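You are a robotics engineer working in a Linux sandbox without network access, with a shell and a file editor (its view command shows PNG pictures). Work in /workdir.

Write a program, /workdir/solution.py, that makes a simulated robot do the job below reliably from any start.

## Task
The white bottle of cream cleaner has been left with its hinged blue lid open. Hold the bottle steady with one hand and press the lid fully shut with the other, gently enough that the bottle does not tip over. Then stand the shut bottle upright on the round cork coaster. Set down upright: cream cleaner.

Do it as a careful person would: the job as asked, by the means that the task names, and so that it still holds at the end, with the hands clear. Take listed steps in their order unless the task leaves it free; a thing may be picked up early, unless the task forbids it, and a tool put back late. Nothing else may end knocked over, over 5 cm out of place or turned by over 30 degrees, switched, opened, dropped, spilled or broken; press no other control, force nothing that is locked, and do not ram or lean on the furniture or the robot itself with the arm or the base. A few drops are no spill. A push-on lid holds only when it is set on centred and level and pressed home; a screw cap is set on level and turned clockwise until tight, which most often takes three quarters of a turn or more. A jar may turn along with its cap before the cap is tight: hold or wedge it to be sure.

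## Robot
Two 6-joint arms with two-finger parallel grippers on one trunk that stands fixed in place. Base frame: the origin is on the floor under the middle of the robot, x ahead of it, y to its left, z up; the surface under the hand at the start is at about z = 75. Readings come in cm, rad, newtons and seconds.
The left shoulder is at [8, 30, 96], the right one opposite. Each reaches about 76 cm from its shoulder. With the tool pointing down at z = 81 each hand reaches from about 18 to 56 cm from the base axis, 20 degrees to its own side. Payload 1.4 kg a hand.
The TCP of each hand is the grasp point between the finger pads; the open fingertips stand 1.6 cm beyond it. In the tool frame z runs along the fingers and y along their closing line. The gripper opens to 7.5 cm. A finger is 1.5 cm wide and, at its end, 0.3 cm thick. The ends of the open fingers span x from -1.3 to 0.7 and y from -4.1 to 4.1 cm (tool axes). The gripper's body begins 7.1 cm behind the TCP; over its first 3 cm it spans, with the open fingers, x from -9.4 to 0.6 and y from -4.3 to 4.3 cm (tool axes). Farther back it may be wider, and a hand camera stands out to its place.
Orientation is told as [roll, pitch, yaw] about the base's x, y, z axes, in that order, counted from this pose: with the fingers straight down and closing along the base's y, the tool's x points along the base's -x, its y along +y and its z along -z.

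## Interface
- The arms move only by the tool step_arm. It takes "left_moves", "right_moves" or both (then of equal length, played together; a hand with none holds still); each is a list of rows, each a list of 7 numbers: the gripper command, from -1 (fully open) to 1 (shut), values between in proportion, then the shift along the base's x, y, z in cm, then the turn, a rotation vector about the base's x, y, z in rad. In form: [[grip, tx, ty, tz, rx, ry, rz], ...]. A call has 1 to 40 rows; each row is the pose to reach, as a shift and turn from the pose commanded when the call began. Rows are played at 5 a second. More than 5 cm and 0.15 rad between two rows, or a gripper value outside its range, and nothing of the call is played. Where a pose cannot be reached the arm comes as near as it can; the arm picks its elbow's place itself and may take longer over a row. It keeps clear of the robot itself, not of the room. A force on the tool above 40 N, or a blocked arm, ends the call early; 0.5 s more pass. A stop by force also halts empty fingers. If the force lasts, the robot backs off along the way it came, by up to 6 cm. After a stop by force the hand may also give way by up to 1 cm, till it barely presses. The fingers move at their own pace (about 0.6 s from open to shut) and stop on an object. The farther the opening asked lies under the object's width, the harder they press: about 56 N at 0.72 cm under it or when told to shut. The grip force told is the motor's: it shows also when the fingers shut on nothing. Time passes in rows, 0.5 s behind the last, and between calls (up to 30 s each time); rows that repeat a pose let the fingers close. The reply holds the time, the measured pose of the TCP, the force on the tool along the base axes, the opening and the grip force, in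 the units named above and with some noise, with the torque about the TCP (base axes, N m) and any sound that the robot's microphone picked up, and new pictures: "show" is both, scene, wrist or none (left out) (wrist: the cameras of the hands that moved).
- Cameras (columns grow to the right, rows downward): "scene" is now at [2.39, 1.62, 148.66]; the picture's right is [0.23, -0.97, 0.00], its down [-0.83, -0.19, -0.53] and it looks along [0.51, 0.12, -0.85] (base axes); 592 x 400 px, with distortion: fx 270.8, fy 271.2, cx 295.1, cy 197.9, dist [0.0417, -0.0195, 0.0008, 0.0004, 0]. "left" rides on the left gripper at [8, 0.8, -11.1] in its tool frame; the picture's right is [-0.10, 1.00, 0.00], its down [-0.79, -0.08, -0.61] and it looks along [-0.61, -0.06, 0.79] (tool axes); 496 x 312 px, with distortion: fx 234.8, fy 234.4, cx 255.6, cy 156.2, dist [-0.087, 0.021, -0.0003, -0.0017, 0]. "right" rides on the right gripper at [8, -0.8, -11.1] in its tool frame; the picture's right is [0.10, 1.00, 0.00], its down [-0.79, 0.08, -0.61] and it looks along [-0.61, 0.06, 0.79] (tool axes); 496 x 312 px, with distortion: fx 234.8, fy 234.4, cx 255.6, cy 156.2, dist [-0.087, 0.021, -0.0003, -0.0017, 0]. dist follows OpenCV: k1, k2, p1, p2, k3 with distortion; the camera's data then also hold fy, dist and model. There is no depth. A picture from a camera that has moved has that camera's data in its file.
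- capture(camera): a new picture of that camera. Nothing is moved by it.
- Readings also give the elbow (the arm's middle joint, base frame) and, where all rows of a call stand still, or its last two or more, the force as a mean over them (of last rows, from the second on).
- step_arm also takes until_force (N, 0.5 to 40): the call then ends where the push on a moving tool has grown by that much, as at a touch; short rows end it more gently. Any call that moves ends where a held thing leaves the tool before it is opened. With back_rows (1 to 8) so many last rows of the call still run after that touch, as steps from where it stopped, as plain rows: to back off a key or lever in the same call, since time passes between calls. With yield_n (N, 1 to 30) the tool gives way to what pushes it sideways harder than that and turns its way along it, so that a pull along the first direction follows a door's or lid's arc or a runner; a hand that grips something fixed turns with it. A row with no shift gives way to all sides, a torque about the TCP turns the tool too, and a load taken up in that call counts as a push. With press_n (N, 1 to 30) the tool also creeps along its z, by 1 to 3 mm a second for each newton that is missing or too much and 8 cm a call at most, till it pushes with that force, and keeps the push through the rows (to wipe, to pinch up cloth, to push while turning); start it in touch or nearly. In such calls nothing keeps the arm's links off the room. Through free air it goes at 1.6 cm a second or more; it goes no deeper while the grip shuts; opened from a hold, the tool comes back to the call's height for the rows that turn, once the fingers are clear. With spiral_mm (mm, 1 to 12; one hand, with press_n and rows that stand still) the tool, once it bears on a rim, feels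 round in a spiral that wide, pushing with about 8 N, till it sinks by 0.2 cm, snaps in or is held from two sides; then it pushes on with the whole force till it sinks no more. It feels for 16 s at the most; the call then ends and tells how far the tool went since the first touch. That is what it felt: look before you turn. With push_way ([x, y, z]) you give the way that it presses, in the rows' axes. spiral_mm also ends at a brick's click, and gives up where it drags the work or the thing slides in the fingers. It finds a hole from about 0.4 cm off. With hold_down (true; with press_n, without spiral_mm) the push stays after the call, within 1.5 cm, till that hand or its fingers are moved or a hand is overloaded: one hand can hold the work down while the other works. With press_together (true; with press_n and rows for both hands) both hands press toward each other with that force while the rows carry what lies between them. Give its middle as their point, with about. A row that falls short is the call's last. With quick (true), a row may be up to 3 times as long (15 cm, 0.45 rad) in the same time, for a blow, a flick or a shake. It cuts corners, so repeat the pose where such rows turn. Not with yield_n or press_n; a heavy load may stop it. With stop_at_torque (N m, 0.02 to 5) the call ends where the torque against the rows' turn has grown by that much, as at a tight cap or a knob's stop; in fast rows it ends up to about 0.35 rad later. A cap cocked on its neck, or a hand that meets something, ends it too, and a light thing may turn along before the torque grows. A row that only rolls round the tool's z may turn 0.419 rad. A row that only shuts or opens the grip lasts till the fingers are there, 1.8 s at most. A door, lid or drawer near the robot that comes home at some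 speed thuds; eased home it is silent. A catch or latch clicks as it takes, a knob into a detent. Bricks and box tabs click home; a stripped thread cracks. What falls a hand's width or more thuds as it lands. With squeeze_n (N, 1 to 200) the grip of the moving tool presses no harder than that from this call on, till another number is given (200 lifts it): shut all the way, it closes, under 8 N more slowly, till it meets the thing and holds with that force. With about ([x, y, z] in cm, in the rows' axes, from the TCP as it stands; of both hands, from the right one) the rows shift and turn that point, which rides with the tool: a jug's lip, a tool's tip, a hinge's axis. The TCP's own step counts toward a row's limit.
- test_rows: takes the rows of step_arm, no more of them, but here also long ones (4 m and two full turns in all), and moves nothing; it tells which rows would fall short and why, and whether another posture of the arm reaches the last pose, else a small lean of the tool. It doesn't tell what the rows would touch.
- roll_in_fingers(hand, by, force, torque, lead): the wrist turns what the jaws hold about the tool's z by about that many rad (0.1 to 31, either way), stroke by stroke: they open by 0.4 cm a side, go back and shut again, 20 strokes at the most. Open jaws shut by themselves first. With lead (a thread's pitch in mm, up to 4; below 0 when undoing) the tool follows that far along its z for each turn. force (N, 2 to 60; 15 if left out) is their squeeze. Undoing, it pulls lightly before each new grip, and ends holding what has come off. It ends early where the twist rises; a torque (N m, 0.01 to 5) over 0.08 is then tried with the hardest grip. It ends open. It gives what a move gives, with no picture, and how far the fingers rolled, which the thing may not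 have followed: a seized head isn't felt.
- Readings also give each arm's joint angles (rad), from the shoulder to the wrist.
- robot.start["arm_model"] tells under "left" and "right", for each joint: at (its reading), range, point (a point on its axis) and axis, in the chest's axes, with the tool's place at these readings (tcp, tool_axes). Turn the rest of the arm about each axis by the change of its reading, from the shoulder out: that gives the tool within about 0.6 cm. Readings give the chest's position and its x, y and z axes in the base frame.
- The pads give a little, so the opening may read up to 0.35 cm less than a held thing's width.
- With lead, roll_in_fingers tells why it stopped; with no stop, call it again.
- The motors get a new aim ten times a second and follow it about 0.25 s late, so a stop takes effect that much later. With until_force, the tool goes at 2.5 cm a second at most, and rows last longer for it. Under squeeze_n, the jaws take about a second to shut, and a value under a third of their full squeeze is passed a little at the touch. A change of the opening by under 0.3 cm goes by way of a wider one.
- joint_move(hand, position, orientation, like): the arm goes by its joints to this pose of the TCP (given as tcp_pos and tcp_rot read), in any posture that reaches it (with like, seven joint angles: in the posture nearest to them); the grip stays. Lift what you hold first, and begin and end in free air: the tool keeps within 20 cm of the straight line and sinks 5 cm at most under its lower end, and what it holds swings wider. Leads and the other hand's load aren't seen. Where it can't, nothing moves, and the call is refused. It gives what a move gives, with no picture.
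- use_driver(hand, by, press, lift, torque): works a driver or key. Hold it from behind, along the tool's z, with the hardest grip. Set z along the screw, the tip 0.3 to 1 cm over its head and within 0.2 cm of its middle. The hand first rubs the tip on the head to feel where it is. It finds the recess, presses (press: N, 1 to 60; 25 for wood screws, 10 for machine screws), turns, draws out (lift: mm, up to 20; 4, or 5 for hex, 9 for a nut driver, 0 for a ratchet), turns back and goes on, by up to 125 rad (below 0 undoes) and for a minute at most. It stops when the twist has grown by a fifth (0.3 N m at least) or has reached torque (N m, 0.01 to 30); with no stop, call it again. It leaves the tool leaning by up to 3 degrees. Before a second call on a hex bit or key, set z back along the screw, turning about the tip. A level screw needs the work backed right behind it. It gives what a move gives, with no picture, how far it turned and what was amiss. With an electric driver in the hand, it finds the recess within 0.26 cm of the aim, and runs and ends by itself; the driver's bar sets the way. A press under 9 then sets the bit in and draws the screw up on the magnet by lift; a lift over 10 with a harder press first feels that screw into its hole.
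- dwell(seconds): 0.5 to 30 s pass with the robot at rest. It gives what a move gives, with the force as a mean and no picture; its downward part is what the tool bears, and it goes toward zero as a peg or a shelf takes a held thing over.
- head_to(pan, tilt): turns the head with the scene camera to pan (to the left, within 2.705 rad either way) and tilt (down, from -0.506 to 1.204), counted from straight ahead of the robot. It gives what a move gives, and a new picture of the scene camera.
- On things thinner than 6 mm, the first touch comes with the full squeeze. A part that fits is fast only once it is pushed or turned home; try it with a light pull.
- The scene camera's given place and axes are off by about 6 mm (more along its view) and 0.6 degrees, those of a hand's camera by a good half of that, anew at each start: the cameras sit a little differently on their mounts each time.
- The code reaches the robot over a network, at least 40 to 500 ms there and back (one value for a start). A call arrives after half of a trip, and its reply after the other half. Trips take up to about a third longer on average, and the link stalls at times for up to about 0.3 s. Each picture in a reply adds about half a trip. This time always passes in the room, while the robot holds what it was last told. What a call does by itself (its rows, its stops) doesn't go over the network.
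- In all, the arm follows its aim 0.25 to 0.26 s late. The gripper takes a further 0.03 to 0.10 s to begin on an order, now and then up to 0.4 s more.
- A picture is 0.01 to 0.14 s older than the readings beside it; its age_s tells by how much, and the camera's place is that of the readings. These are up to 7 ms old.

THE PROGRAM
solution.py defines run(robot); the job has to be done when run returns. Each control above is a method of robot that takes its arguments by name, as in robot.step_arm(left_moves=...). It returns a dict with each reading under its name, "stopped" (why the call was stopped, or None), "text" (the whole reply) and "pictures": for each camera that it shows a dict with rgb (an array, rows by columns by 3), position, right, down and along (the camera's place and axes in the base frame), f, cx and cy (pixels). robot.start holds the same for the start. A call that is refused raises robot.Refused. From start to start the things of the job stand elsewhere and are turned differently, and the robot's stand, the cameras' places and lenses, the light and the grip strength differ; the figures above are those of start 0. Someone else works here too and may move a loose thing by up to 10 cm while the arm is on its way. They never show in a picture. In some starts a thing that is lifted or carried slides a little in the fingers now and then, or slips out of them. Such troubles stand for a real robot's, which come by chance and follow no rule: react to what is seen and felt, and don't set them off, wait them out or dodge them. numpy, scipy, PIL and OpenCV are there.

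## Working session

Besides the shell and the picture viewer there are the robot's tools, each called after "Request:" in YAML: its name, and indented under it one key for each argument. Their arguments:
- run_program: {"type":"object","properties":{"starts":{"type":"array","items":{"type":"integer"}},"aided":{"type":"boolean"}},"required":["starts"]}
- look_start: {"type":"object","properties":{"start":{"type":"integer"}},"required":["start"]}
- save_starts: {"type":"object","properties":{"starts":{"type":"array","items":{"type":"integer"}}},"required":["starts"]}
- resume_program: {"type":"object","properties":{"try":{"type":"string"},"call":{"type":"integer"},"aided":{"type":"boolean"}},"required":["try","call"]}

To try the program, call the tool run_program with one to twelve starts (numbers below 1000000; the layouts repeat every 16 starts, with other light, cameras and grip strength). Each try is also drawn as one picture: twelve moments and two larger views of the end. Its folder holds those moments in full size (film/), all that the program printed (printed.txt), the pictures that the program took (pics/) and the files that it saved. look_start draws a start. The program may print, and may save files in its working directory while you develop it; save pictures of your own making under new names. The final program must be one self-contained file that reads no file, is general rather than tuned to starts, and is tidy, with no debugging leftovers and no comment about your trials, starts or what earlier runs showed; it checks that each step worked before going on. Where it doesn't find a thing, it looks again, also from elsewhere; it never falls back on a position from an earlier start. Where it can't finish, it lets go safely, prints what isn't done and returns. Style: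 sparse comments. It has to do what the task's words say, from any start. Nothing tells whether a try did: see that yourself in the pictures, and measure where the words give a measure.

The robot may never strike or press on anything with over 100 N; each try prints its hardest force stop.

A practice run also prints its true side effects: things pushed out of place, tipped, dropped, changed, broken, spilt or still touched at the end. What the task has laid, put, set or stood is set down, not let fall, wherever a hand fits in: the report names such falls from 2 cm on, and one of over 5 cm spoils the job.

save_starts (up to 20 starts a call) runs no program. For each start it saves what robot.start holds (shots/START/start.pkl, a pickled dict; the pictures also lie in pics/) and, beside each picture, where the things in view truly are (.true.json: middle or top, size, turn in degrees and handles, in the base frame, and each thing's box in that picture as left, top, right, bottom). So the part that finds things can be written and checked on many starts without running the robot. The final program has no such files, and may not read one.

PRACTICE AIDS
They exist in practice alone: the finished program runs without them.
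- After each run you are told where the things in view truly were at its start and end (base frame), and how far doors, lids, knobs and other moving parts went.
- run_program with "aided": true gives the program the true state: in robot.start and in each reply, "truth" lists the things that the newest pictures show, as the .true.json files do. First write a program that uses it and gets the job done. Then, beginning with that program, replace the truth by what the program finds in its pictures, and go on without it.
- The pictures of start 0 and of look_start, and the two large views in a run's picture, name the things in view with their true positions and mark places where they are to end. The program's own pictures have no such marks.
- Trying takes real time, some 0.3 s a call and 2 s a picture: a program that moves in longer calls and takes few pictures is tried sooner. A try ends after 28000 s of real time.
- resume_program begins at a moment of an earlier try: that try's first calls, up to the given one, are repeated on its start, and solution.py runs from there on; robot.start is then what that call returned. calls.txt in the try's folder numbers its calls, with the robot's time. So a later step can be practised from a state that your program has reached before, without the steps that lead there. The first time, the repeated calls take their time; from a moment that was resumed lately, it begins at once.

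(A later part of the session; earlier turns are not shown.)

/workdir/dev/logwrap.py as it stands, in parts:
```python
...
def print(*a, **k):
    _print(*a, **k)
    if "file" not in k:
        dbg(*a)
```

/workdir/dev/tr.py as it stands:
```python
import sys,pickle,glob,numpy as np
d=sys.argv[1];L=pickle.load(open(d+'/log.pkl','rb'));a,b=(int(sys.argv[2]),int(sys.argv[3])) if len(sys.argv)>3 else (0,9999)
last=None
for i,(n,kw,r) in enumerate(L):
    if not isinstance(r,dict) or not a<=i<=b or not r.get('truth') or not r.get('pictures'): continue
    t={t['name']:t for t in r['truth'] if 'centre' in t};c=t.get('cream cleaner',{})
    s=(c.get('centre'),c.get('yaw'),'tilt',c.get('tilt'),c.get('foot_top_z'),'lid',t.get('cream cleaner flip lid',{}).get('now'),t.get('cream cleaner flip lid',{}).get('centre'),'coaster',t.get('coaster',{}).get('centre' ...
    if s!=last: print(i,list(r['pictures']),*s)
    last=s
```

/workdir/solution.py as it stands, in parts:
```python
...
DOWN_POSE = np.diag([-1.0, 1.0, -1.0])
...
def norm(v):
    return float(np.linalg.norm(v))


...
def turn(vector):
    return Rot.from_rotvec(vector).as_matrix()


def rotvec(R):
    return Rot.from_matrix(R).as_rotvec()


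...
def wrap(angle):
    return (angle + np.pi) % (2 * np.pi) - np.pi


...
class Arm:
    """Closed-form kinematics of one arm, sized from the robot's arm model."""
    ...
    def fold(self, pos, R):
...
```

Request:
run_program:
  starts: [1,2,3,6,7,12]
  aided: true

```text
start 1: the program ran to its end; ended at 186 s after 106 calls; force stops 0; side effects: none; picture: runs/007_start1/film.png
truly, at the start (base frame, cm): cream cleaner middle [42.1, -5.8, 85.3], turned -180.0 degrees; cream cleaner flip lid middle [42.1, -7.8, 97.7], turned to 80.0 degrees (shut 0.0, open 150.0); coaster top [38.5, 5.4, 75.6], turned -162.0 degrees; mug middle [56.5, -40.0, 79.7], turned -125.0 degrees; coaster middle [38.5, 5.4, 75.3], turned -162.0 degrees; sundries drawer middle [44.7, -45.2, 63.8], slid to 0.0 (shut 0.0, open 31.0); cutlery drawer middle [44.7, 13.5, 63.8], slid to 0.0 (shut 0.0, open 31.0); tea bag middle [57.5, -56.5, 76.1]; saucer middle [57.5, -56.5, 76.0], turned -90.0 degrees; face cloth middle [72.4, 39.3, 76.4], its own corners [[58.9, 34.6, 77.3], [59.1, 43.7, 77.3], [85.3, 43.6, 77.0], [85.0, 34.4, 76.7]], 36% lying open; white tray middle [72.6, 37.9, 75.8], turned -87.0 degrees; water bottle middle [77.4, -18.9, 85.4], turned 162.0 degrees; bottle cap middle [77.4, -18.9, 95.5], turned 162.0 degrees; kettle lid middle [79.1, 9.7, 92.5], turned -13.0 degrees
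truly, at the end (base frame, cm): cream cleaner middle [37.9, 5.2, 85.8], turned -97.0 degrees; cream cleaner flip lid middle [37.9, 5.2, 96.6], turned to -0.0 degrees (shut 0.0, open 150.0); mug middle [56.5, -40.0, 79.7], turned -125.0 degrees; coaster middle [38.6, 5.6, 75.3], turned -161.0 degrees; sundries drawer middle [44.7, -45.2, 63.8], slid to 0.0 (shut 0.0, open 31.0); cutlery drawer middle [44.7, 13.5, 63.8], slid to 0.0 (shut 0.0, open 31.0); tea bag middle [57.5, -56.5, 76.1]; saucer middle [57.5, -56.5, 76.0], turned -90.0 degrees; face cloth middle [72.4, 39.3, 76.4], its own corners [[58.9, 34.6, 77.3], [59.1, 43.7, 77.3], [85.3, 43.6, 77.0], [85.0, 34.4, 76.7]], 36% lying open; white tray middle [72.6, 37.9, 75.8], turned -87.0 degrees; bottle cap middle [77.4, -18.9, 95.5], turned 162.0 degrees
truly, parts that move: cream cleaner flip lid turns from 0 (shut) to 150 (open) degrees: 80 at the start, -0 to 80 on the way, -0 at the end; sundries drawer slides from 0 (shut) to 310 (open) mm: 0 at the start, 0 to 0 on the way, 0 at the end; cutlery drawer slides from 0 (shut) to 310 (open) mm: 0 at the start, 0 to 0 on the way, 0 at the end
Trouble: the bottle isn't properly in the fingers
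Done: the lid is shut and the bottle stands on the coaster.

start 2: the program ran to its end; ended at 89 s after 50 calls; force stops 0; side effects: none; picture: runs/007_start2/film.png
truly, at the start (base frame, cm): cream cleaner middle [49.3, -1.3, 85.3], turned -13.0 degrees; cream cleaner flip lid middle [49.8, 0.7, 97.7], turned to 80.0 degrees (shut 0.0, open 150.0); coaster top [44.9, 25.8, 75.6], turned -25.0 degrees; coaster middle [44.9, 25.8, 75.3], turned -25.0 degrees; mug middle [56.5, -30.0, 79.7], turned -125.0 degrees; sundries drawer middle [44.7, -35.2, 63.8], slid to 0.0 (shut 0.0, open 31.0); cutlery drawer middle [44.7, 23.5, 63.8], slid to 0.0 (shut 0.0, open 31.0); tea bag middle [57.5, -46.5, 76.1]; saucer middle [57.5, -46.5, 76.0], turned -90.0 degrees; sugar bowl lid middle [57.0, -63.5, 82.6], turned -90.0 degrees; sugar bowl middle [57.0, -63.5, 78.2], turned -90.0 degrees; white tray middle [72.6, 47.9, 75.8], turned -87.0 degrees; face cloth middle [72.4, 49.3, 76.4], its own corners [[58.9, 44.6, 77.3], [59.1, 53.7, 77.3], [85.3, 53.6, 77.0], [85.0, 44.4, 76.7]], 36% lying open; kettle lid middle [79.1, 19.7, 92.5], turned -13.0 degrees; kettle base middle [78.9, 19.8, 76.1], turned -13.0 degrees; steel kettle middle [81.6, 19.2, 85.2], turned -13.0 degrees
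truly, at the end (base frame, cm): cream cleaner middle [44.2, 25.5, 85.8], turned -25.0 degrees; cream cleaner flip lid middle [44.2, 25.5, 96.6], turned to -0.0 degrees (shut 0.0, open 150.0); coaster middle [44.9, 25.8, 75.3], turned -26.0 degrees; mug middle [56.5, -30.0, 79.7], turned -125.0 degrees; tea bag middle [57.5, -46.5, 76.1]; saucer middle [57.5, -46.5, 76.0], turned -90.0 degrees; sundries drawer middle [44.7, -35.2, 63.8], slid to 0.0 (shut 0.0, open 31.0); cutlery drawer middle [44.7, 23.5, 63.8], slid to 0.0 (shut 0.0, open 31.0); sugar bowl lid middle [57.0, -63.5, 82.6], turned -90.0 degrees; sugar bowl middle [57.0, -63.5, 78.2], turned -90.0 degrees
truly, parts that move: cream cleaner flip lid turns from 0 (shut) to 150 (open) degrees: 80 at the start, -0 to 80 on the way, -0 at the end; sundries drawer slides from 0 (shut) to 310 (open) mm: 0 at the start, 0 to 0 on the way, 0 at the end; cutlery drawer slides from 0 (shut) to 310 (open) mm: 0 at the start, 0 to 0 on the way, 0 at the end; kettle switch turns from 0 (shut) to 14 (open) degrees: 0 at the start, 0 to 0 on the way, 0 at the end
Done: the lid is shut and the bottle stands on the coaster.

start 3: the program ran to its end; ended at 90 s after 50 calls; force stops 0; side effects: none; picture: runs/007_start3/film.png
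truly, at the start (base frame, cm): cream cleaner middle [47.5, -11.1, 85.3], turned -77.0 degrees; cream cleaner flip lid middle [49.5, -10.6, 97.7], turned to 80.0 degrees (shut 0.0, open 150.0); coaster top [47.7, 4.5, 75.6], turned -80.0 degrees; coaster middle [47.7, 4.5, 75.3], turned -80.0 degrees; mug middle [66.5, -40.0, 79.7], turned -125.0 degrees; sundries drawer middle [54.7, -45.2, 63.8], slid to 0.0 (shut 0.0, open 31.0); cutlery drawer middle [54.7, 13.5, 63.8], slid to 0.0 (shut 0.0, open 31.0); tea bag middle [67.5, -56.5, 76.1]; saucer middle [67.5, -56.5, 76.0], turned -90.0 degrees
truly, at the end (base frame, cm): cream cleaner middle [46.8, 4.6, 85.8], turned -76.0 degrees; cream cleaner flip lid middle [46.7, 4.5, 96.6], turned to -0.0 degrees (shut 0.0, open 150.0); mug middle [66.5, -40.0, 79.7], turned -125.0 degrees; coaster middle [47.7, 4.5, 75.3], turned -80.0 degrees; sundries drawer middle [54.7, -45.2, 63.8], slid to 0.0 (shut 0.0, open 31.0)
truly, parts that move: cream cleaner flip lid turns from 0 (shut) to 150 (open) degrees: 80 at the start, -0 to 80 on the way, -0 at the end; sundries drawer slides from 0 (shut) to 310 (open) mm: 0 at the start, 0 to 0 on the way, 0 at the end; cutlery drawer slides from 0 (shut) to 310 (open) mm: 0 at the start, 0 to 0 on the way, 0 at the end
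Done: the lid is shut and the bottle stands on the coaster.

start 6: the program crashed; ended at 68 s after 41 calls; force stops 0; side effects: none; picture: runs/007_start6/film.png
truly, at the start (base frame, cm): cream cleaner middle [46.6, -1.5, 85.3], turned 72.0 degrees; cream cleaner flip lid middle [44.7, -0.9, 97.7], turned to 80.0 degrees (shut 0.0, open 150.0); coaster top [51.4, 12.5, 75.6], turned -98.0 degrees; mug middle [61.5, -30.0, 79.7], turned -125.0 degrees; coaster middle [51.4, 12.5, 75.3], turned -98.0 degrees; sundries drawer middle [49.7, -35.2, 63.8], slid to 0.0 (shut 0.0, open 31.0); cutlery drawer middle [49.7, 23.5, 63.8], slid to 0.0 (shut 0.0, open 31.0); tea bag middle [62.5, -46.5, 76.1]; saucer middle [62.5, -46.5, 76.0], turned -90.0 degrees; sugar bowl lid middle [62.0, -63.5, 82.6], turned -90.0 degrees; sugar bowl middle [62.0, -63.5, 78.2], turned -90.0 degrees; white tray middle [77.6, 47.9, 75.8], turned -87.0 degrees; face cloth middle [77.4, 49.3, 76.4], its own corners [[63.9, 44.6, 77.3], [64.1, 53.7, 77.3], [90.3, 53.6, 77.0], [90.0, 44.4, 76.7]], 36% lying open
truly, at the end (base frame, cm): cream cleaner middle [50.9, 11.9, 85.8], turned 67.0 degrees; cream cleaner flip lid middle [50.9, 11.9, 96.6], turned to -0.0 degrees (shut 0.0, open 150.0); coaster top [51.5, 12.7, 75.6], turned -98.0 degrees; coaster middle [51.5, 12.7, 75.3], turned -98.0 degrees; cutlery drawer middle [49.7, 23.5, 63.8], slid to 0.0 (shut 0.0, open 31.0); kettle base middle [83.9, 19.8, 76.1], turned -13.0 degrees; steel kettle middle [86.6, 19.2, 85.2], turned -13.0 degrees; water bottle middle [82.4, -8.9, 85.4], turned 162.0 degrees; kettle lid middle [84.1, 19.7, 92.5], turned -13.0 degrees; mug middle [61.5, -30.0, 79.7], turned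 -125.0 degrees; bottle cap middle [82.4, -8.9, 95.5], turned 162.0 degrees
truly, parts that move: cream cleaner flip lid turns from 0 (shut) to 150 (open) degrees: 80 at the start, -0 to 80 on the way, -0 at the end; sundries drawer slides from 0 (shut) to 310 (open) mm: 0 at the start, 0 to 0 on the way, 0 at the end; cutlery drawer slides from 0 (shut) to 310 (open) mm: 0 at the start, 0 to 0 on the way, 0 at the end; kettle switch turns from 0 (shut) to 14 (open) degrees: 0 at the start, 0 to 0 on the way, 0 at the end
Trouble: the right arm was stopped: stopped in row 6 (right hand): the arm was blocked; the commanded pose is now the measured one
Traceback (most recent call last):
  File "solution.py", line 987, in run
    _run(_Spy(robot))
    ~~~~^^^^^^^^^^^^^
  File "solution.py", line 964, in run
    job.let_go()
    ~~~~~~~~~~^^
  File "solution.py", line 933, in let_go
    hand.move(way, SLOW)
    ~~~~~~~~~^^^^^^^^^^^
  File "solution.py", line 549, in move
    self.play(aims)
    ~~~~~~~~~^^^^^^
  File "solution.py", line 530, in play
    self.job.state = self.job.robot.step_arm(**{f"{self.side}_moves": rows})
                     ~~~~~~~~~~~~~~~~~~~~~~~^^^^^^^^^^^^^^^^^^^^^^^^^^^^^^^^
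  File "solution.py", line 977, in call
    r = f(**kw)
Refused: row 1 steps farther than a row can; nothing moved

start 7: the program ran to its end; ended at 83 s after 50 calls; force stops 0; side effects: none; picture: runs/007_start7/film.png
truly, at the start (base frame, cm): cream cleaner middle [41.8, -3.4, 85.3], turned 19.0 degrees; cream cleaner flip lid middle [41.1, -1.5, 97.7], turned to 80.0 degrees (shut 0.0, open 150.0); coaster top [48.9, 10.5, 75.6], turned -90.0 degrees; mug middle [61.5, -30.0, 79.7], turned -125.0 degrees; coaster middle [48.9, 10.5, 75.3], turned -90.0 degrees; sundries drawer middle [49.7, -35.2, 63.8], slid to 0.0 (shut 0.0, open 31.0); cutlery drawer middle [49.7, 23.5, 63.8], slid to 0.0 (shut 0.0, open 31.0); saucer middle [62.5, -46.5, 76.0], turned -90.0 degrees; sugar bowl lid middle [62.0, -63.5, 82.6], turned -90.0 degrees; sugar bowl middle [62.0, -63.5, 78.2], turned -90.0 degrees; white tray middle [77.6, 47.9, 75.8], turned -87.0 degrees; face cloth middle [77.4, 49.3, 76.4], its own corners [[63.9, 44.6, 77.3], [64.1, 53.7, 77.3], [90.3, 53.6, 77.0], [90.0, 44.4, 76.7]], 36% lying open
truly, at the end (base frame, cm): cream cleaner middle [48.5, 10.6, 85.8], turned 59.0 degrees; cream cleaner flip lid middle [48.5, 10.6, 96.6], turned to -0.0 degrees (shut 0.0, open 150.0); coaster middle [48.9, 10.5, 75.3], turned -90.0 degrees; mug middle [61.5, -30.0, 79.7], turned -125.0 degrees; cutlery drawer middle [49.7, 23.5, 63.8], slid to 0.0 (shut 0.0, open 31.0); tea bag middle [62.5, -46.5, 76.1]; saucer middle [62.5, -46.5, 76.0], turned -90.0 degrees; sundries drawer middle [49.7, -35.2, 63.8], slid to 0.0 (shut 0.0, open 31.0); sugar bowl lid middle [62.0, -63.5, 82.6], turned -90.0 degrees
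truly, parts that move: cream cleaner flip lid turns from 0 (shut) to 150 (open) degrees: 80 at the start, -0 to 80 on the way, -0 at the end; sundries drawer slides from 0 (shut) to 310 (open) mm: 0 at the start, 0 to 0 on the way, 0 at the end; cutlery drawer slides from 0 (shut) to 310 (open) mm: 0 at the start, 0 to 0 on the way, 0 at the end; kettle switch turns from 0 (shut) to 14 (open) degrees: 0 at the start, 0 to 0 on the way, 0 at the end
Done: the lid is shut and the bottle stands on the coaster.

start 12: the program crashed; ended at 60 s after 34 calls; force stops 0; side effects: none; picture: runs/007_start12/film.png
truly, at the start (base frame, cm): cream cleaner middle [55.2, -6.3, 85.3], turned 25.0 degrees; cream cleaner flip lid middle [54.4, -4.5, 97.7], turned to 80.0 degrees (shut 0.0, open 150.0); coaster top [69.3, 3.0, 75.6], turned -137.0 degrees; mug middle [47.0, -40.0, 79.7], turned -170.0 degrees; tea bag middle [36.1, -52.3, 76.1]; sundries drawer middle [35.0, -35.3, 63.8], slid to 0.0 (shut 0.0, open 31.0); saucer middle [36.1, -52.3, 76.0], turned -135.0 degrees; water bottle middle [76.7, -39.8, 85.4], turned 117.0 degrees; bottle cap middle [76.7, -39.8, 95.5], turned 117.0 degrees; coaster middle [69.3, 3.0, 75.3], turned -137.0 degrees
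truly, at the end (base frame, cm): cream cleaner middle [55.5, -6.2, 85.3], turned 25.0 degrees; cream cleaner flip lid middle [55.5, -6.2, 96.0], turned to -0.0 degrees (shut 0.0, open 150.0); coaster top [69.3, 3.0, 75.6], turned -137.0 degrees; coaster middle [69.3, 3.0, 75.3], turned -137.0 degrees; mug middle [47.0, -40.0, 79.7], turned -170.0 degrees; cutlery drawer middle [76.5, 6.2, 63.8], slid to 0.0 (shut 0.0, open 31.0); sundries drawer middle [35.0, -35.3, 63.8], slid to 0.0 (shut 0.0, open 31.0); water bottle middle [76.7, -39.8, 85.4], turned 117.0 degrees; bottle cap middle [76.7, -39.8, 95.5], turned 117.0 degrees
truly, parts that move: cream cleaner flip lid turns from 0 (shut) to 150 (open) degrees: 80 at the start, -0 to 80 on the way, -0 at the end; sundries drawer slides from 0 (shut) to 310 (open) mm: 0 at the start, 0 to 0 on the way, 0 at the end; cutlery drawer slides from 0 (shut) to 310 (open) mm: 0 at the start, 0 to 0 on the way, 0 at the end
Trouble: the right arm was stopped: stopped in row 6 (right hand): the arm was blocked; the commanded pose is now the measured one
Traceback (most recent call last):
  File "solution.py", line 987, in run
    _run(_Spy(robot))
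    ~~~~^^^^^^^^^^^^^
  File "solution.py", line 964, in run
    job.let_go()
    ~~~~~~~~~~^^
  File "solution.py", line 933, in let_go
    hand.move(way, SLOW)
    ~~~~~~~~~^^^^^^^^^^^
  File "solution.py", line 549, in move
    self.play(aims)
    ~~~~~~~~~^^^^^^
  File "solution.py", line 530, in play
    self.job.state = self.job.robot.step_arm(**{f"{self.side}_moves": rows})
                     ~~~~~~~~~~~~~~~~~~~~~~~^^^^^^^^^^^^^^^^^^^^^^^^^^^^^^^^
  File "solution.py", line 977, in call
    r = f(**kw)
Refused: row 1 steps farther than a row can; nothing moved
```

```bash
cd /workdir; ls runs/007_start6; tail -22 runs/007_start6/dbg.txt | cut -c1-190; echo; tail -14 runs/007_start12/dbg.txt | cut -c1-190; echo; grep -B14 -A6 Trouble runs/007_start1/dbg.txt | cut -c1-190; python3 - <<'E'
import pickle,numpy as np
for s in (6,12):
    L=pickle.load(open(f'runs/007_start{s}/log.pkl','rb'))
    for i,(n,kw,r) in enumerate(L):
        if r.get('stopped'): print(s,i,np.round(kw['right_moves'],3),r['text'][:900])
E
```

```text
calls.txt
dbg.txt
film
film.png
log.pkl
pics
printed.txt
solution.py
#21 left move err [ 0.01 -0.14 -0.24] [ 0.09  0.19 -0.14] load 0.0 0.19 click
#21 press [-0.13 -0.74 22.16] 0.0 [4.9, -3.5, 3.4] click
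#22 press [-0.13 -0.75 22.15] 0.39 [5.0, -4.1, 3.7] None
#23 press [-0.15 -0.77 22.13] 0.76 [5.1, -3.2, 4.4] None
#24 left move err [-0.15 -0.03 -0.4 ] [ 0.4   0.68 -0.35] load 0.0 0.81 None
#25 after True foot [48.55 -3.01 75.71] yaw 68.3 up [-4.7  1.1] lid -1.7 m 0.62 s 27
#26 left move err [0.1  0.18 0.35] [ 0.73 -0.11  0.44] load 0.0 0.27 None
#27 grip 4.54 17.5 foot [45.13 -0.23 77.51] yaw 70.9 up [-1.7 -3.2] lid -0.0 m 0.68 s 33 [-0.08 -0.13 11.65]
#29 right move err [ 0.08 -0.08  0.17] [ 0.3  -0.19 -0.34] load 4.8 4.3 None
#30 right move err [ 0.16 -0.1  -0.42] [-0.33  0.27 -0.65] load 6.0 6.09 None
#31 grip 4.54 34.9 foot [45.29 -0.27 79.23] yaw 70.1 up [-1.9 -4. ] lid -0.0 m 0.67 s 33 [ 0.02 -0.17 11.52]
#31 lift 1.67 6.09
#31 carry plan 8.48 0.0
#32 right move err [-0.02 -0.04  0.51] [ 0.34 -0.99  0.46] load 6.09 5.59 None
#33 grip 4.54 36.1 foot [46.85  4.31 80.03] yaw 70.8 up [-2.8 -3.9] lid -0.0 m 0.70 s 33 [ 0.02 -0.17 11.52]
#34 right move err [-0.09  0.01  0.02] [-0.01  0.02  0.1 ] load 6.09 6.09 None
#35 grip 4.54 35.4 foot [47.94  8.73 79.57] yaw 69.8 up [-1.7 -3.5] lid -0.0 m 0.71 s 32 [ 0.04 -0.16 11.48]
#36 Trouble: the right arm was stopped: stopped in row 6 (right hand): the arm was blocked; the commanded pose is now the measured one
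#37 right move err [-0.03  0.13  0.7 ] [ 0.62 -0.54  0.35] load 6.09 5.7 None
#38 right move err [0.43 0.56 0.67] [ 1.44 -0.31  0.85] load 0.0 -0.52 None
#38 down foot [49.56 13.76 78.21] yaw 70.9 up [-2.  -4.7] lid -0.0 m 0.71 s 32 77.51 -0.52
#40 released foot [49.34 13.81 78.75] yaw 69.5 up [-1.2 -5.9] lid -0.0 m 0.68 s 34

#20 press [ 0.21 -1.17 22.36] 0.4 [4.4, -0.8, 3.6] None
#21 press [ 0.31 -1.45 22.37] 0.8 [5.9, -2.3, 3.8] None
#22 left move err [ 0.02 -0.08 -0.77] [0.51 1.01 0.07] load 0.0 0.84 None
#23 after True foot [57.31 -5.97 75.09] yaw 23.2 up [-4.5 -1.3] lid -2.7 m 0.86 s 28
#24 left move err [-0.08  0.03  0.55] [ 0.6  -0.92 -0.19] load 0.0 -0.09 None
#25 grip 4.51 16.2 foot [54.64 -4.77 76.84] yaw 21.9 up [-1.6 -5.5] lid 0.0 m 0.59 s 25 [ 0.39  0.3  12.8 ]
#27 right move err [0.02 0.12 0.31] [ 0.16 -0.39 -0.01] load 4.8 4.65 None
#28 Trouble: the right arm was stopped: stopped in row 6 (right hand): the arm was blocked; the commanded pose is now the measured one
#29 right move err [-0.29  0.01 -0.38] [ 0.11 -0.04  0.2 ] load 6.0 5.31 None
#30 right move err [ 0.74  0.35 -0.34] [-0.43  0.64 -0.12] load 0.0 1.19 None
#30 down foot [54.29 -5.05 76.5 ] yaw 21.5 up [-1.  -5.1] lid 0.0 m 0.59 s 25 76.84 1.19
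#31 right move err [1.   0.45 0.11] [ 0.17 -0.55  0.1 ] load 0.0 0.26 None
#31 down foot [54.81 -4.81 76.61] yaw 21.6 up [-2.2 -5.7] lid 0.0 m 0.59 s 25 76.84 0.26
#33 released foot [55.15 -5.2  77.06] yaw 20.9 up [-2.4 -5.6] lid 0.0 m 0.68 s 34

#22 lid foot [41.76 -7.31 73.94] yaw -179.0 up [2.9 3.3] lid 15.2 m 0.57 s 12 [ 0.24 -0.46 22.64]
#23 right move err [0.11 0.17 0.06] [-0.02 -0.2  -0.36] load 0.0 -0.12 None
#23 press [-0.12 -0.86 22.48] 0.0 [-4.4, -3.6, -1.3] None
#24 press [-0.3  -0.97 22.53] 0.43 [-0.2, 0.1, 0.8] None
#25 press [-0.39 -1.08 22.34] 0.63 [0.1, -1.2, 1.9] None
#26 press [-0.39 -1.09 21.89] 0.58 [1.0, 1.2, 2.9] click
#27 press [-0.67 -1.12 21.84] 0.9 [1.3, 1.1, 3.4] None
#28 right move err [0.08 0.12 0.19] [ 0.26 -0.22  0.13] load 0.0 -0.22 None
#29 after True foot [41.16 -7.76 73.35] yaw -178.9 up [3.6 3.9] lid -0.4 m 0.58 s 16
#30 right move err [-0.01 -0.24  0.08] [-0.2  -0.29 -0.55] load 0.0 -0.21 None
#31 grip 4.51 20.1 foot [40.29 -8.04 76.62] yaw -178.8 up [-1.3  7. ] lid -0.0 m 0.60 s 32 [-0.    0.2  12.24]
#33 left move err [0.06 0.01 0.25] [-0.39 -0.17  0.23] load 4.8 4.7 None
#34 left move err [ 0.89 -0.48  3.26] [-4.36 -3.58  2.29] load 6.0 2.08 None
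#35 grip 4.07 29.6 None None
#35 Trouble: the bottle isn't properly in the fingers
#36 left move err [ 0.66 -0.25  4.36] [-3.3  -4.48  2.09] load 2.08 -2.99 None
#37 left move err [ 1.4  -0.46  4.48] [-3.38 -5.5   3.4 ] load 0.0 -6.49 None
#37 down foot [ 44.63 -10.58  81.28] yaw -171.5 up [-7.2 10.1] lid -0.0 m 0.60 s 32 76.62 -6.49
#39 released foot [41.43 -9.82 79.97] yaw -174.2 up [-4.4  6.3] lid -0.0 m 0.44 s 21
#40 left move err [-0.75 -0.17 -4.78] [ 1.69  4.5  -3.49] load 0.0 2.79 None
#41 left move err [0.08 0.15 0.16] [-0.2   0.31  0.08] load 0.0 0.51 None
6 36 [[ 1.000e+00  1.540e-01  5.080e-01  5.800e-02  1.000e-03 -0.000e+00
   0.000e+00]
 [ 1.000e+00  3.990e-01  1.319e+00  1.510e-01  3.000e-03  0.000e+00
   1.000e-03]
 [ 1.000e+00  6.890e-01  2.281e+00  2.620e-01  4.000e-03  0.000e+00
   2.000e-03]
 [ 1.000e+00  9.790e-01  3.241e+00  3.730e-01  6.000e-03  0.000e+00
   3.000e-03]
 [ 1.000e+00  1.222e+00  4.048e+00  4.670e-01  7.000e-03  0.000e+00
   4.000e-03]
 [ 1.000e+00  1.373e+00  4.552e+00  5.250e-01  8.000e-03  0.000e+00
   4.000e-03]] time_s: 61.1
left_tcp_pos: [35.89, 33.29, 100.16]
left_tcp_rot: [0.014, -0.782, -0.002]
left_ft_force: [0.0, -0.3, -0.8]
left_wrist_torque: [0.02, 0.0, -0.02]
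left_gripper_width: 7.5
left_finger_force: 0.0
left_joint angles: [-0.143, -0.426, 0.0, 2.225, 0.564, 1.482, -0.103]
left_elbow: [-2.77, 28.71, 120.1]
right_tcp_pos: [49.13, 12.4, 90.31]
right_tcp_rot: [0.037, -1.318, 1.159]
right_ft_force: [-0.4, -0.1, -0.7]
right_wrist_torque: [-0.04, 0.11, -0.04]
right_gripper_width: 4.54
right_finger_force: 35.2
right_joint angles: [0.646, 0.733, 0.0, 1.702, -0.569, 1.04, -0.143]
right_elbow: [21.7, -18.19, 115.61]
right joints allow a turn about the tool's z of: [2.094, -1.92]
chest position: [-0.01, 0.01, 96.0]
chest axes: [[1.0, 0.0, 0.0], [0.0, 1.0, 0.0], [0.0, 0.0, 1.0]]
head pan, tilt: [0.086, 0.99]
stops so far: 1
stopped in row 6 (right hand): the arm was blocked; the commanded pose is 
12 28 [[ 1.000e+00 -1.500e-02  6.700e-02  1.133e+00  7.000e-03 -1.300e-02
  -0.000e+00]
 [ 1.000e+00  2.800e-02  2.700e-02  1.951e+00  1.200e-02 -2.300e-02
   0.000e+00]
 [ 1.000e+00  7.700e-02 -2.200e-02  2.598e+00  1.500e-02 -2.900e-02
   1.000e-03]
 [ 1.000e+00  1.230e-01 -7.300e-02  3.245e+00  1.900e-02 -3.500e-02
   1.000e-03]
 [ 1.000e+00  1.590e-01 -1.170e-01  3.791e+00  2.100e-02 -4.100e-02
   1.000e-03]
 [ 1.000e+00  1.810e-01 -1.450e-01  4.133e+00  2.300e-02 -4.400e-02
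   2.000e-03]] time_s: 51.8
left_tcp_pos: [35.73, 33.02, 100.39]
left_tcp_rot: [0.012, -0.794, -0.014]
left_ft_force: [0.6, 0.1, -0.5]
left_wrist_torque: [0.0, -0.03, -0.02]
left_gripper_width: 7.5
left_finger_force: 0.1
left_joint angles: [-0.14, -0.443, 0.0, 2.234, 0.562, 1.475, -0.108]
left_elbow: [-3.2, 28.69, 119.81]
right_tcp_pos: [54.13, -5.86, 89.76]
right_tcp_rot: [0.302, -1.316, 0.113]
right_ft_force: [0.0, -0.4, -0.7]
right_wrist_torque: [-0.09, 0.22, 0.01]
right_gripper_width: 4.51
right_finger_force: 34.1
right_joint angles: [0.471, 0.52, 0.0, 2.15, -0.857, 1.616, 0.089]
right_elbow: [19.5, -23.11, 118.92]
right joints allow a turn about the tool's z of: [1.92, -2.094]
chest position: [-0.01, 0.01, 95.99]
chest axes: [[1.0, 0.0, 0.0001], [0.0, 1.0, 0.0], [-0.0001, 0.0, 1.0]]
head pan, tilt: [0.084, 1.005]
stops so far: 1
stopped in row 6 (right hand): the arm was blocked; the commanded pos
```

```bash
cd /workdir; cat > dev/t_blk.py <<'E'
import sys,pickle; sys.path.insert(0,'.')
from solution import *
np.set_printoptions(precision=3,suppress=True,linewidth=190)
for d in sys.argv[1:]:
  L=pickle.load(open(d+'/log.pkl','rb'));st=L[0][2]
  for side in ('left','right'):
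    a=Arm(st,side);Q=lambda p:a.fold(*p).angles
    meas=lambda r:(np.array(r[side+'_tcp_pos']),Rot.from_euler('xyz',r[side+'_tcp_rot']).as_matrix()@DOWN_POSE)
    aim=(np.array([40.,30*(1 if side=='left' else -1),89.]),DOWN_POSE); last=meas(st)
    for i,(n,kw,r) in enumerate(L):
        if n=='step_arm' and side+'_moves' in kw:
            rows=np.array(kw[side+'_moves']);P=[aim]+[(aim[0]+x[1:4],turn(x[4:])@aim[1]) for x in rows];aim=P[-1]
            e=aim[0]-meas(r)[0]
            if norm(e)>3: print(d[-7:],side[0],'%3d'%i,len(rows),'err %.2f rot %.3f'%(norm(e),norm(rotvec(aim[1]@meas(r)[1].T))),wrap(Q(aim)-Q(meas(r))),'F',r[side+'_ft_force'],'dt',round(r['time_s']-L[i-1][2]['time_s'],1) if 'time_s' in L[i-1][2] else '', 'STOP' if r['stopped'] else '', [l for l in r['text'].split('\n') if 'row' in l and 'allow' not in l][:2])
            if r['stopped']: aim=meas(r)
E
python3 dev/t_blk.py runs/006_start0 runs/007_start{1,2,3,6,7,12} | cut -c1-260
```

```text
_start0 l  32 6 err 5.55 rot 0.162 [ 0.008 -0.054 -0.036 -0.064 -0.001 -0.012] F [-0.9, 0.1, -3.1] dt 1.8  []
_start0 l  33 6 err 7.78 rot 0.227 [ 0.009 -0.074 -0.048 -0.099  0.003 -0.009] F [0.6, 0.1, -11.3] dt 1.8  []
_start0 l  35 3 err 8.02 rot 0.240 [ 0.012 -0.071 -0.049 -0.116 -0.003 -0.009] F [0.8, 0.0, -9.7] dt   []
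_start0 l  37 6 err 7.57 rot 0.233 [ 0.014 -0.072 -0.036 -0.121 -0.009 -0.012] F [3.8, -4.6, -8.8] dt   []
_start0 l  39 6 err 7.25 rot 0.224 [ 0.014 -0.064 -0.041 -0.118 -0.02  -0.008] F [3.9, -3.7, -11.9] dt   []
_start0 l  41 6 err 6.52 rot 0.207 [ 0.015 -0.063 -0.044 -0.099 -0.033 -0.   ] F [4.8, -1.6, -12.7] dt   []
_start0 l  44 5 err 5.81 rot 0.199 [ 0.013 -0.037 -0.035 -0.128 -0.032 -0.009] F [0.0, -0.7, -0.5] dt 1.9  []
_start1 l  33 6 err 3.42 rot 0.132 [ 0.01  -0.042 -0.013 -0.049  0.02  -0.027] F [0.8, 1.9, -5.3] dt 1.9  []
_start1 l  36 14 err 3.65 rot 0.081 [ 0.01   0.048  0.012  0.034 -0.074 -0.084] F [-4.6, 6.3, 7.9] dt   []
_start1 l  37 20 err 9.75 rot 0.240 [ 0.005  0.11   0.047  0.121 -0.164 -0.122] F [-4.2, 6.0, 19.2] dt 4.7  []
_start1 r  59 6 err 4.16 rot 0.129 [ 0.007 -0.039 -0.031 -0.055 -0.026  0.004] F [0.9, -0.3, -4.5] dt 1.9  []
_start1 r  60 7 err 6.01 rot 0.187 [ 0.008 -0.057 -0.043 -0.083 -0.038  0.002] F [0.0, -0.9, -10.0] dt 2.2  []
_start1 r  62 12 err 6.91 rot 0.214 [ 0.007 -0.056 -0.032 -0.126 -0.018 -0.003] F [1.7, 3.0, -6.5] dt   []
_start1 r  64 12 err 6.44 rot 0.195 [ 0.003 -0.036 -0.05  -0.106 -0.001 -0.01 ] F [-4.6, -1.4, -4.3] dt   []
_start1 r  66 12 err 5.17 rot 0.174 [ 0.003 -0.034 -0.04  -0.09   0.02  -0.011] F [-4.9, -2.2, -3.4] dt   []
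_start1 r  69 5 err 4.60 rot 0.151 [ 0.001 -0.027 -0.04  -0.081  0.02  -0.004] F [-4.2, -2.6, -4.7] dt 2.0  []
_start1 r  88 6 err 3.49 rot 0.115 [ 0.013 -0.028 -0.026 -0.055  0.004 -0.007] F [0.0, -2.3, -2.6] dt 2.0  []
_start1 r  89 6 err 6.27 rot 0.197 [ 0.008 -0.061 -0.041 -0.086  0.016 -0.01 ] F [-1.6, 0.0, -9.9] dt 1.9  []
_start1 r  91 4 err 6.00 rot 0.199 [ 0.    -0.062 -0.031 -0.094  0.025 -0.014] F [3.8, 3.3, -8.4] dt   []
_start1 r  93 2 err 5.77 rot 0.197 [ 0.001 -0.063 -0.021 -0.105  0.019 -0.01 ] F [4.2, 2.9, -6.3] dt   []
_start1 r  96 2 err 5.75 rot 0.199 [ 0.003 -0.064 -0.021 -0.105  0.019 -0.011] F [-1.4, 1.1, -7.3] dt 1.5  []
_start1 r  99 4 err 4.42 rot 0.168 [ 0.009 -0.032 -0.026 -0.098  0.007 -0.015] F [0.3, -1.1, -3.6] dt 1.8  []
_start2 l  30 6 err 4.89 rot 0.150 [ 0.011 -0.027 -0.036 -0.084 -0.005 -0.006] F [-3.5, 3.3, -3.4] dt 1.9  []
_start2 l  31 6 err 8.06 rot 0.230 [ 0.009 -0.068 -0.049 -0.107  0.002 -0.011] F [2.2, -0.9, -10.9] dt 1.9  []
_start2 l  33 4 err 7.95 rot 0.238 [ 0.007 -0.066 -0.037 -0.131  0.005 -0.008] F [6.1, -5.5, -11.4] dt   []
_start2 l  35 8 err 7.81 rot 0.237 [ 0.016 -0.07  -0.032 -0.134 -0.022 -0.003] F [3.7, -3.9, -9.5] dt   []
_start2 l  37 8 err 7.42 rot 0.229 [ 0.015 -0.062 -0.037 -0.13  -0.022 -0.004] F [3.6, -3.5, -13.3] dt   []
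_start2 l  39 8 err 7.30 rot 0.229 [ 0.008 -0.059 -0.045 -0.125 -0.024 -0.003] F [4.5, -1.6, -10.0] dt   []
_start2 l  41 8 err 6.08 rot 0.198 [ 0.008 -0.058 -0.044 -0.094 -0.035 -0.001] F [3.5, 0.3, -7.7] dt   []
_start2 l  44 3 err 5.61 rot 0.193 [ 0.01  -0.035 -0.041 -0.119 -0.037 -0.008] F [-0.4, -0.5, 0.6] dt 1.6  []
_start3 l  29 6 err 4.73 rot 0.143 [-0.005 -0.022 -0.04  -0.083 -0.005 -0.003] F [-4.0, 3.6, -2.5] dt 2.0  []
_start3 l  30 6 err 8.38 rot 0.224 [-0.004 -0.074 -0.05  -0.099 -0.013  0.   ] F [1.0, -0.5, -9.4] dt 2.0  []
_start3 l  32 4 err 8.68 rot 0.230 [-0.003 -0.075 -0.053 -0.102 -0.017 -0.003] F [0.6, 0.2, -9.6] dt   []
_start3 l  34 6 err 7.15 rot 0.218 [ 0.005 -0.068 -0.038 -0.103 -0.033  0.011] F [6.9, -5.2, -9.2] dt   []
_start3 l  36 6 err 6.19 rot 0.192 [ 0.003 -0.067 -0.032 -0.086 -0.034  0.005] F [4.3, -2.9, -9.8] dt   []
_start3 l  38 6 err 5.78 rot 0.182 [ 0.003 -0.065 -0.037 -0.077 -0.046 -0.003] F [0.8, -1.3, -10.0] dt   []
_start3 l  41 2 err 5.67 rot 0.183 [-0.004 -0.059 -0.035 -0.094 -0.039 -0.012] F [6.0, -1.1, -8.8] dt 1.5  []
_start3 l  44 4 err 4.22 rot 0.147 [-0.006 -0.032 -0.033 -0.084 -0.032 -0.008] F [0.4, 1.9, -2.8] dt 1.9  []
_start6 r  29 6 err 4.58 rot 0.136 [ 0.    -0.052 -0.027 -0.057  0.013 -0.   ] F [-0.3, -0.2, -2.1] dt 1.8  []
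_start6 r  30 6 err 6.86 rot 0.201 [-0.001 -0.071 -0.051 -0.077  0.025 -0.001] F [-0.2, -0.2, -10.3] dt 1.8  []
_start6 r  32 6 err 6.20 rot 0.170 [ 0.001 -0.044 -0.055 -0.078  0.013  0.012] F [-4.6, -2.9, -6.1] dt   []
_start6 r  34 6 err 6.78 rot 0.180 [ 0.    -0.043 -0.059 -0.084  0.01   0.013] F [-5.0, -2.7, -5.3] dt   []
_start6 r  36 6 err 8.01 rot 0.212 [-0.    -0.05  -0.06  -0.105  0.014  0.008] F [-0.4, -0.1, -0.7] dt  STOP ['stopped in row 6 (right hand): the arm was blocked; the commanded pose is now the measured one']
_start6 r  38 12 err 8.77 rot 0.237 [-0.001  0.084  0.019  0.141 -0.042 -0.021] F [-3.4, -2.8, 11.0] dt 3.1  []
_start7 r  29 6 err 5.01 rot 0.158 [-0.009 -0.016 -0.046 -0.099 -0.013 -0.009] F [-0.9, -2.0, -2.3] dt 1.8  []
_start7 r  30 7 err 7.49 rot 0.226 [-0.012 -0.05  -0.054 -0.123 -0.009 -0.007] F [-1.4, 0.3, -12.8] dt 2.0  []
_start7 r  32 3 err 7.69 rot 0.237 [-0.01  -0.048 -0.053 -0.138 -0.011 -0.007] F [-0.4, -0.9, -9.0] dt   []
_start7 r  34 7 err 7.34 rot 0.219 [-0.014 -0.027 -0.06  -0.133  0.006 -0.003] F [-5.1, -3.2, -4.1] dt   []
_start7 r  36 7 err 7.75 rot 0.225 [-0.012 -0.024 -0.068 -0.133  0.011 -0.002] F [-5.1, -3.4, -4.5] dt   []
_start7 r  38 7 err 7.87 rot 0.220 [-0.009 -0.026 -0.075 -0.119  0.014 -0.001] F [-6.4, -4.4, -4.9] dt   []
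_start7 r  41 2 err 8.74 rot 0.243 [-0.002 -0.053 -0.05  -0.143  0.012  0.009] F [3.4, 2.4, -7.0] dt 1.2  []
_start7 r  44 3 err 7.62 rot 0.226 [-0.005 -0.031 -0.05  -0.147  0.011  0.009] F [2.6, 1.1, -3.7] dt 1.5  []
start12 r  27 6 err 5.70 rot 0.153 [ 0.002 -0.035 -0.047 -0.071  0.007  0.004] F [-2.6, -1.6, -6.5] dt 1.8  []
start12 r  28 6 err 10.02 rot 0.258 [-0.001 -0.085 -0.064 -0.108  0.013  0.001] F [0.0, -0.4, -0.7] dt 2.3 STOP ['stopped in row 6 (right hand): the arm was blocked; the commanded pose is now the measured one']
start12 r  30 9 err 6.92 rot 0.204 [-0.003  0.065  0.011  0.128 -0.003 -0.007] F [-7.7, -3.0, 8.4] dt 2.5  []
start12 r  31 4 err 7.22 rot 0.221 [ 0.     0.043  0.033  0.144 -0.01  -0.   ] F [4.9, 2.8, 4.7] dt 1.4  []
```

```bash
cd /workdir; python3 dev/tr.py runs/007_start1 28 45; python3 - <<'E'
import pickle,cv2,numpy as np
L=pickle.load(open('runs/007_start1/log.pkl','rb'))
for i in (32,33,34): print(L[i][2]['text'],'\n')
w=[L[i][2]['pictures']['left']['rgb'][::-1,::-1] for i in (31,35,39)]
cv2.imwrite('pics/s.png',np.hstack(w)[...,::-1])
E
```

```text
29 ['right'] [42.1, -5.6, 85.3] 180.0 tilt 1 [75.0, 95.6] lid -0.0 [42.1, -5.4, 96.1] coaster [38.5, 5.4, 75.3]
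35 ['left'] [42.0, -6.5, 85.3] -179.0 tilt 2 [75.0, 95.7] lid 0.8 [42.0, -6.0, 96.1] coaster [38.5, 5.4, 75.3]
39 ['left'] [43.2, -8.0, 85.3] -176.0 tilt 0 [75.0, 95.5] lid -0.0 [43.2, -7.9, 96.0] coaster [38.5, 5.4, 75.3]
time_s: 54.7
left_tcp_pos: [39.97, -6.79, 88.79]
left_tcp_rot: [-0.517, -1.313, 0.53]
left_ft_force: [0.7, -1.8, 1.1]
left_mean force: [0.83, -1.06, -0.2]
left_wrist_torque: [-0.04, -0.03, -0.04]
left_gripper_width: 4.51
left_finger_force: 29.4
left_joint angles: [1.093, 0.581, 0.0, 2.026, -0.576, 2.616, 0.536]
left_elbow: [13.6, 15.29, 118.1]
right_tcp_pos: [35.89, -33.21, 100.17]
right_tcp_rot: [-0.009, -0.787, -0.005]
right_ft_force: [2.1, 1.0, 0.3]
right_mean force: [1.55, 0.84, 0.64]
right_wrist_torque: [-0.03, -0.05, -0.01]
right_gripper_width: 7.5
right_finger_force: 0.0
right_joint angles: [-0.141, -0.431, 0.0, 2.229, 0.56, 1.484, -0.096]
right_elbow: [-2.89, -28.69, 120.01]
left joints allow a turn about the tool's z of: [2.618, -1.396]
chest position: [-0.01, 0.01, 96.0]
chest axes: [[1.0, 0.0, 0.0], [0.0, 1.0, 0.0], [0.0, 0.0, 1.0]]
head pan, tilt: [0.082, 0.976] 

time_s: 56.6
left_tcp_pos: [40.03, -6.78, 89.04]
left_tcp_rot: [-0.546, -1.312, 0.562]
left_ft_force: [0.8, 1.9, -5.3]
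left_wrist_torque: [-0.07, -0.05, -0.12]
left_gripper_width: 4.51
left_finger_force: 29.5
left_joint angles: [1.093, 0.578, 0.0, 2.026, -0.581, 2.62, 0.534]
left_elbow: [13.48, 15.41, 118.09]
right_tcp_pos: [35.89, -33.22, 100.17]
right_tcp_rot: [-0.009, -0.787, -0.005]
right_ft_force: [2.6, 1.3, 0.7]
right_wrist_torque: [-0.03, -0.04, -0.02]
right_gripper_width: 7.5
right_finger_force: 0.0
right_joint angles: [-0.141, -0.431, 0.0, 2.231, 0.56, 1.484, -0.096]
right_elbow: [-2.89, -28.69, 120.01]
left joints allow a turn about the tool's z of: [2.618, -1.396]
chest position: [-0.0, 0.01, 96.0]
chest axes: [[1.0, 0.0, -0.0001], [0.0, 1.0, 0.0], [0.0001, 0.0, 1.0]]
head pan, tilt: [0.082, 0.976] 

time_s: 59.0
left_tcp_pos: [40.88, -7.27, 94.05]
left_tcp_rot: [-0.895, -1.307, 0.939]
left_ft_force: [-0.7, 2.5, 0.2]
left_wrist_torque: [0.06, -0.02, -0.02]
left_gripper_width: 4.07
left_finger_force: 29.6
left_joint angles: [1.089, 0.501, 0.0, 1.974, -0.545, 2.66, 0.529]
left_elbow: [12.8, 16.99, 119.2]
right_tcp_pos: [35.88, -33.22, 100.16]
right_tcp_rot: [-0.009, -0.787, -0.005]
right_ft_force: [1.6, 1.1, 0.9]
right_wrist_torque: [-0.02, -0.08, -0.04]
right_gripper_width: 7.5
right_finger_force: 0.0
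right_joint angles: [-0.141, -0.431, 0.0, 2.231, 0.56, 1.484, -0.096]
right_elbow: [-2.89, -28.69, 120.01]
left joints allow a turn about the tool's z of: [2.618, -1.396]
chest position: [-0.01, 0.01, 96.0]
chest axes: [[1.0, 0.0, 0.0], [0.0, 1.0, 0.0], [0.0, 0.0, 1.0]]
head pan, tilt: [0.082, 0.976] 
```

View /workdir/pics/s.png

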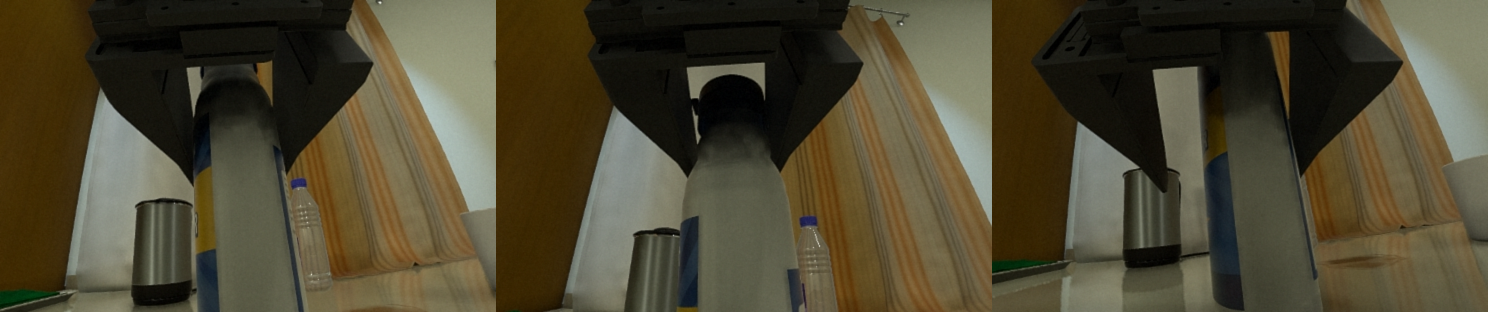

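```bash
cd /workdir; sed -n 28,40p runs/007_start6/calls.txt; echo; sed -n 25,31p runs/007_start12/calls.txt; python3 dev/tr.py runs/007_start6 28 45; python3 - <<'E'
import pickle,numpy as np
L=pickle.load(open('runs/007_start6/log.pkl','rb'))
for i in (29,30,32,34,36,37,38):
    r=L[i][2];print(i,r['time_s'],r['right_tcp_pos'],r['right_tcp_rot'],r['right_joint angles'],r['right_ft_force'],np.round(L[i][1]['right_moves'][-1],3))
print(L[36][2]['text'][-300:]); print(L[36][2].keys())
L=pickle.load(open('runs/007_start12/log.pkl','rb'))
for i in (26,27,28,29,30):
    r=L[i][2];print(i,r['time_s'],r['right_tcp_pos'],r['right_tcp_rot'],r['right_joint angles'],r['right_ft_force'],np.round(L[i][1]['right_moves'][-1],3))
E
```

```text
28 50.5 s step_arm
29 52.3 s step_arm
30 54.1 s step_arm
31 54.3 s capture
32 56.4 s step_arm
33 56.5 s capture
34 58.5 s step_arm
35 58.6 s capture
36 61.1 s step_arm
37 62.5 s step_arm
38 65.6 s step_arm
39 67.6 s step_arm
40 67.7 s capture

25 46.3 s capture
26 47.7 s step_arm
27 49.5 s step_arm
28 51.8 s step_arm
29 53.2 s step_arm
30 55.7 s step_arm
31 57.1 s step_arm
31 ['right'] [46.5, -1.6, 86.5] 70.0 tilt 1 [76.1, 96.8] lid -0.0 [46.7, -1.5, 97.2] coaster [51.4, 12.5, 75.3]
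33 ['right'] [48.0, 2.8, 87.2] 71.0 tilt 2 [76.8, 97.6] lid -0.0 [48.0, 3.1, 98.0] coaster [51.4, 12.5, 75.3]
35 ['right'] [49.3, 7.2, 86.6] 70.0 tilt 3 [76.1, 97.0] lid -0.0 [49.4, 7.7, 97.3] coaster [51.4, 12.5, 75.3]
40 ['right'] [50.9, 11.9, 85.8] 67.0 tilt 0 [75.6, 96.1] lid -0.0 [50.9, 11.9, 96.6] coaster [51.5, 12.7, 75.3]
29 52.3 [45.0, -1.09, 89.31] [-0.016, -1.376, 1.224] [0.408, 0.492, 0.0, 2.258, -0.904, 0.791, -0.201] [-0.3, -0.2, -2.1] [ 1.000e+00  1.299e+00  5.950e-01  3.687e+00  5.900e-02 -1.290e-01
 -2.000e-03]
30 54.1 [45.07, -1.11, 90.72] [-0.002, -1.363, 1.199] [0.412, 0.438, 0.0, 2.244, -0.822, 0.806, -0.204] [-0.2, -0.2, -10.3] [ 1.000e+00  5.190e-01  2.640e-01  3.635e+00  1.700e-02 -5.000e-02
 -2.000e-03]
32 56.4 [46.46, 3.49, 91.52] [-0.078, -1.36, 1.281] [0.504, 0.506, 0.0, 2.087, -0.75, 0.892, -0.19] [-4.6, -2.9, -6.1] [ 1.000e+00  1.333e+00  4.811e+00  8.100e-02  1.000e-03  2.400e-02
 -4.000e-03]
34 58.5 [47.75, 8.02, 91.03] [-0.016, -1.342, 1.211] [0.583, 0.611, 0.0, 1.913, -0.677, 0.977, -0.161] [-5.0, -2.7, -5.3] [ 1.     1.35   4.675  0.081  0.006  0.02  -0.012]
36 61.1 [49.13, 12.4, 90.31] [0.037, -1.318, 1.159] [0.646, 0.733, 0.0, 1.702, -0.569, 1.04, -0.143] [-0.4, -0.1, -0.7] [1.000e+00 1.373e+00 4.552e+00 5.250e-01 8.000e-03 0.000e+00 4.000e-03]
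37 62.5 [48.87, 12.38, 90.18] [-0.045, -1.351, 1.244] [0.648, 0.737, 0.0, 1.742, -0.651, 1.035, -0.143] [1.2, -0.1, 2.5] [ 1.    -0.45  -0.349 -1.378  0.008 -0.018 -0.002]
38 65.6 [49.33, 12.81, 89.65] [-0.007, -1.363, 1.222] [0.642, 0.775, 0.0, 1.705, -0.663, 1.012, -0.134] [-3.4, -2.8, 11.0] [ 1.    -1.101 -1.483 -7.574 -0.133  0.161 -0.013]
t joints allow a turn about the tool's z of: [2.094, -1.92]
chest position: [-0.01, 0.01, 96.0]
chest axes: [[1.0, 0.0, 0.0], [0.0, 1.0, 0.0], [0.0, 0.0, 1.0]]
head pan, tilt: [0.086, 0.99]
stops so far: 1
stopped in row 6 (right hand): the arm was blocked; the commanded pose is now the measured one
dict_keys(['stopped', 'text', 'time_s', 'left_tcp_pos', 'left_tcp_rot', 'left_ft_force', 'left_wrist_torque', 'left_gripper_width', 'left_finger_force', 'left_joint angles', 'left_elbow', 'right_tcp_pos', 'right_tcp_rot', 'right_ft_force', 'right_wrist_torque', 'right_gripper_width', 'right_finger_force', 'right_joint angles', 'right_elbow', "right joints allow a turn about the tool's z of", 'chest position', 'chest axes', 'head pan, tilt', 'stops so far', 'stopped in row 6 (right hand)', 'truth', 'pictures'])
26 47.7 [54.55, -5.61, 89.64] [0.37, -1.361, 0.049] [0.473, 0.559, 0.0, 2.155, -0.946, 1.614, 0.086] [-1.8, -0.4, 1.0] [1. 0. 0. 0. 0. 0. 0.]
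27 49.5 [54.57, -5.49, 89.95] [0.382, -1.368, 0.037] [0.475, 0.555, 0.0, 2.154, -0.949, 1.618, 0.086] [-2.6, -1.6, -6.5] [ 1.000e+00  1.438e+00  8.420e-01  5.288e+00  8.000e-02 -1.480e-01
  1.000e-03]
28 51.8 [54.13, -5.86, 89.76] [0.302, -1.316, 0.113] [0.471, 0.52, 0.0, 2.15, -0.857, 1.616, 0.089] [0.0, -0.4, -0.7] [ 1.000e+00  1.810e-01 -1.450e-01  4.133e+00  2.300e-02 -4.400e-02
  2.000e-03]
29 53.2 [53.29, -6.1, 89.75] [0.38, -1.361, 0.037] [0.476, 0.52, 0.0, 2.218, -0.974, 1.623, 0.089] [4.9, 2.0, -3.5] [ 1.    -1.107 -0.338 -0.117  0.016 -0.037 -0.006]
30 55.7 [54.32, -5.76, 89.29] [0.339, -1.349, 0.075] [0.473, 0.555, 0.0, 2.164, -0.939, 1.62, 0.086] [-7.7, -3.0, 8.4] [ 1.    -0.814 -0.893 -6.809 -0.103  0.184  0.   ]
```

```bash
cd /workdir; cat > solution.py <<'E'
import numpy as np
def run(robot):
    def go(rows, tag):
        r = robot.step_arm(right_moves=[[1.0, *map(float, x)] for x in rows])
        print(tag, r["time_s"], r["right_tcp_pos"], r["right_tcp_rot"], r["right_ft_force"], r["stopped"])
        return r["stopped"]
    Z = np.zeros(6)
    if go([Z] * 2, "hold2"): return
    if go([Z] * 10, "hold10"): return
    for k in range(4):
        if go([np.array([0.3, 1.0, 0.1, 0, 0, 0]) * s for s in (0.5, 1, 1, 1, 1, 1, 1, 1)], "step+hold"): return
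    for k in range(5):
        if go([np.array([0.3, 1.0, 0.3, 0, 0, 0]) * s for s in (0.5, 1, 1, 1, 1, 1, 1, 1)], "step+hold"): return
E
```

```text
(no output)
```

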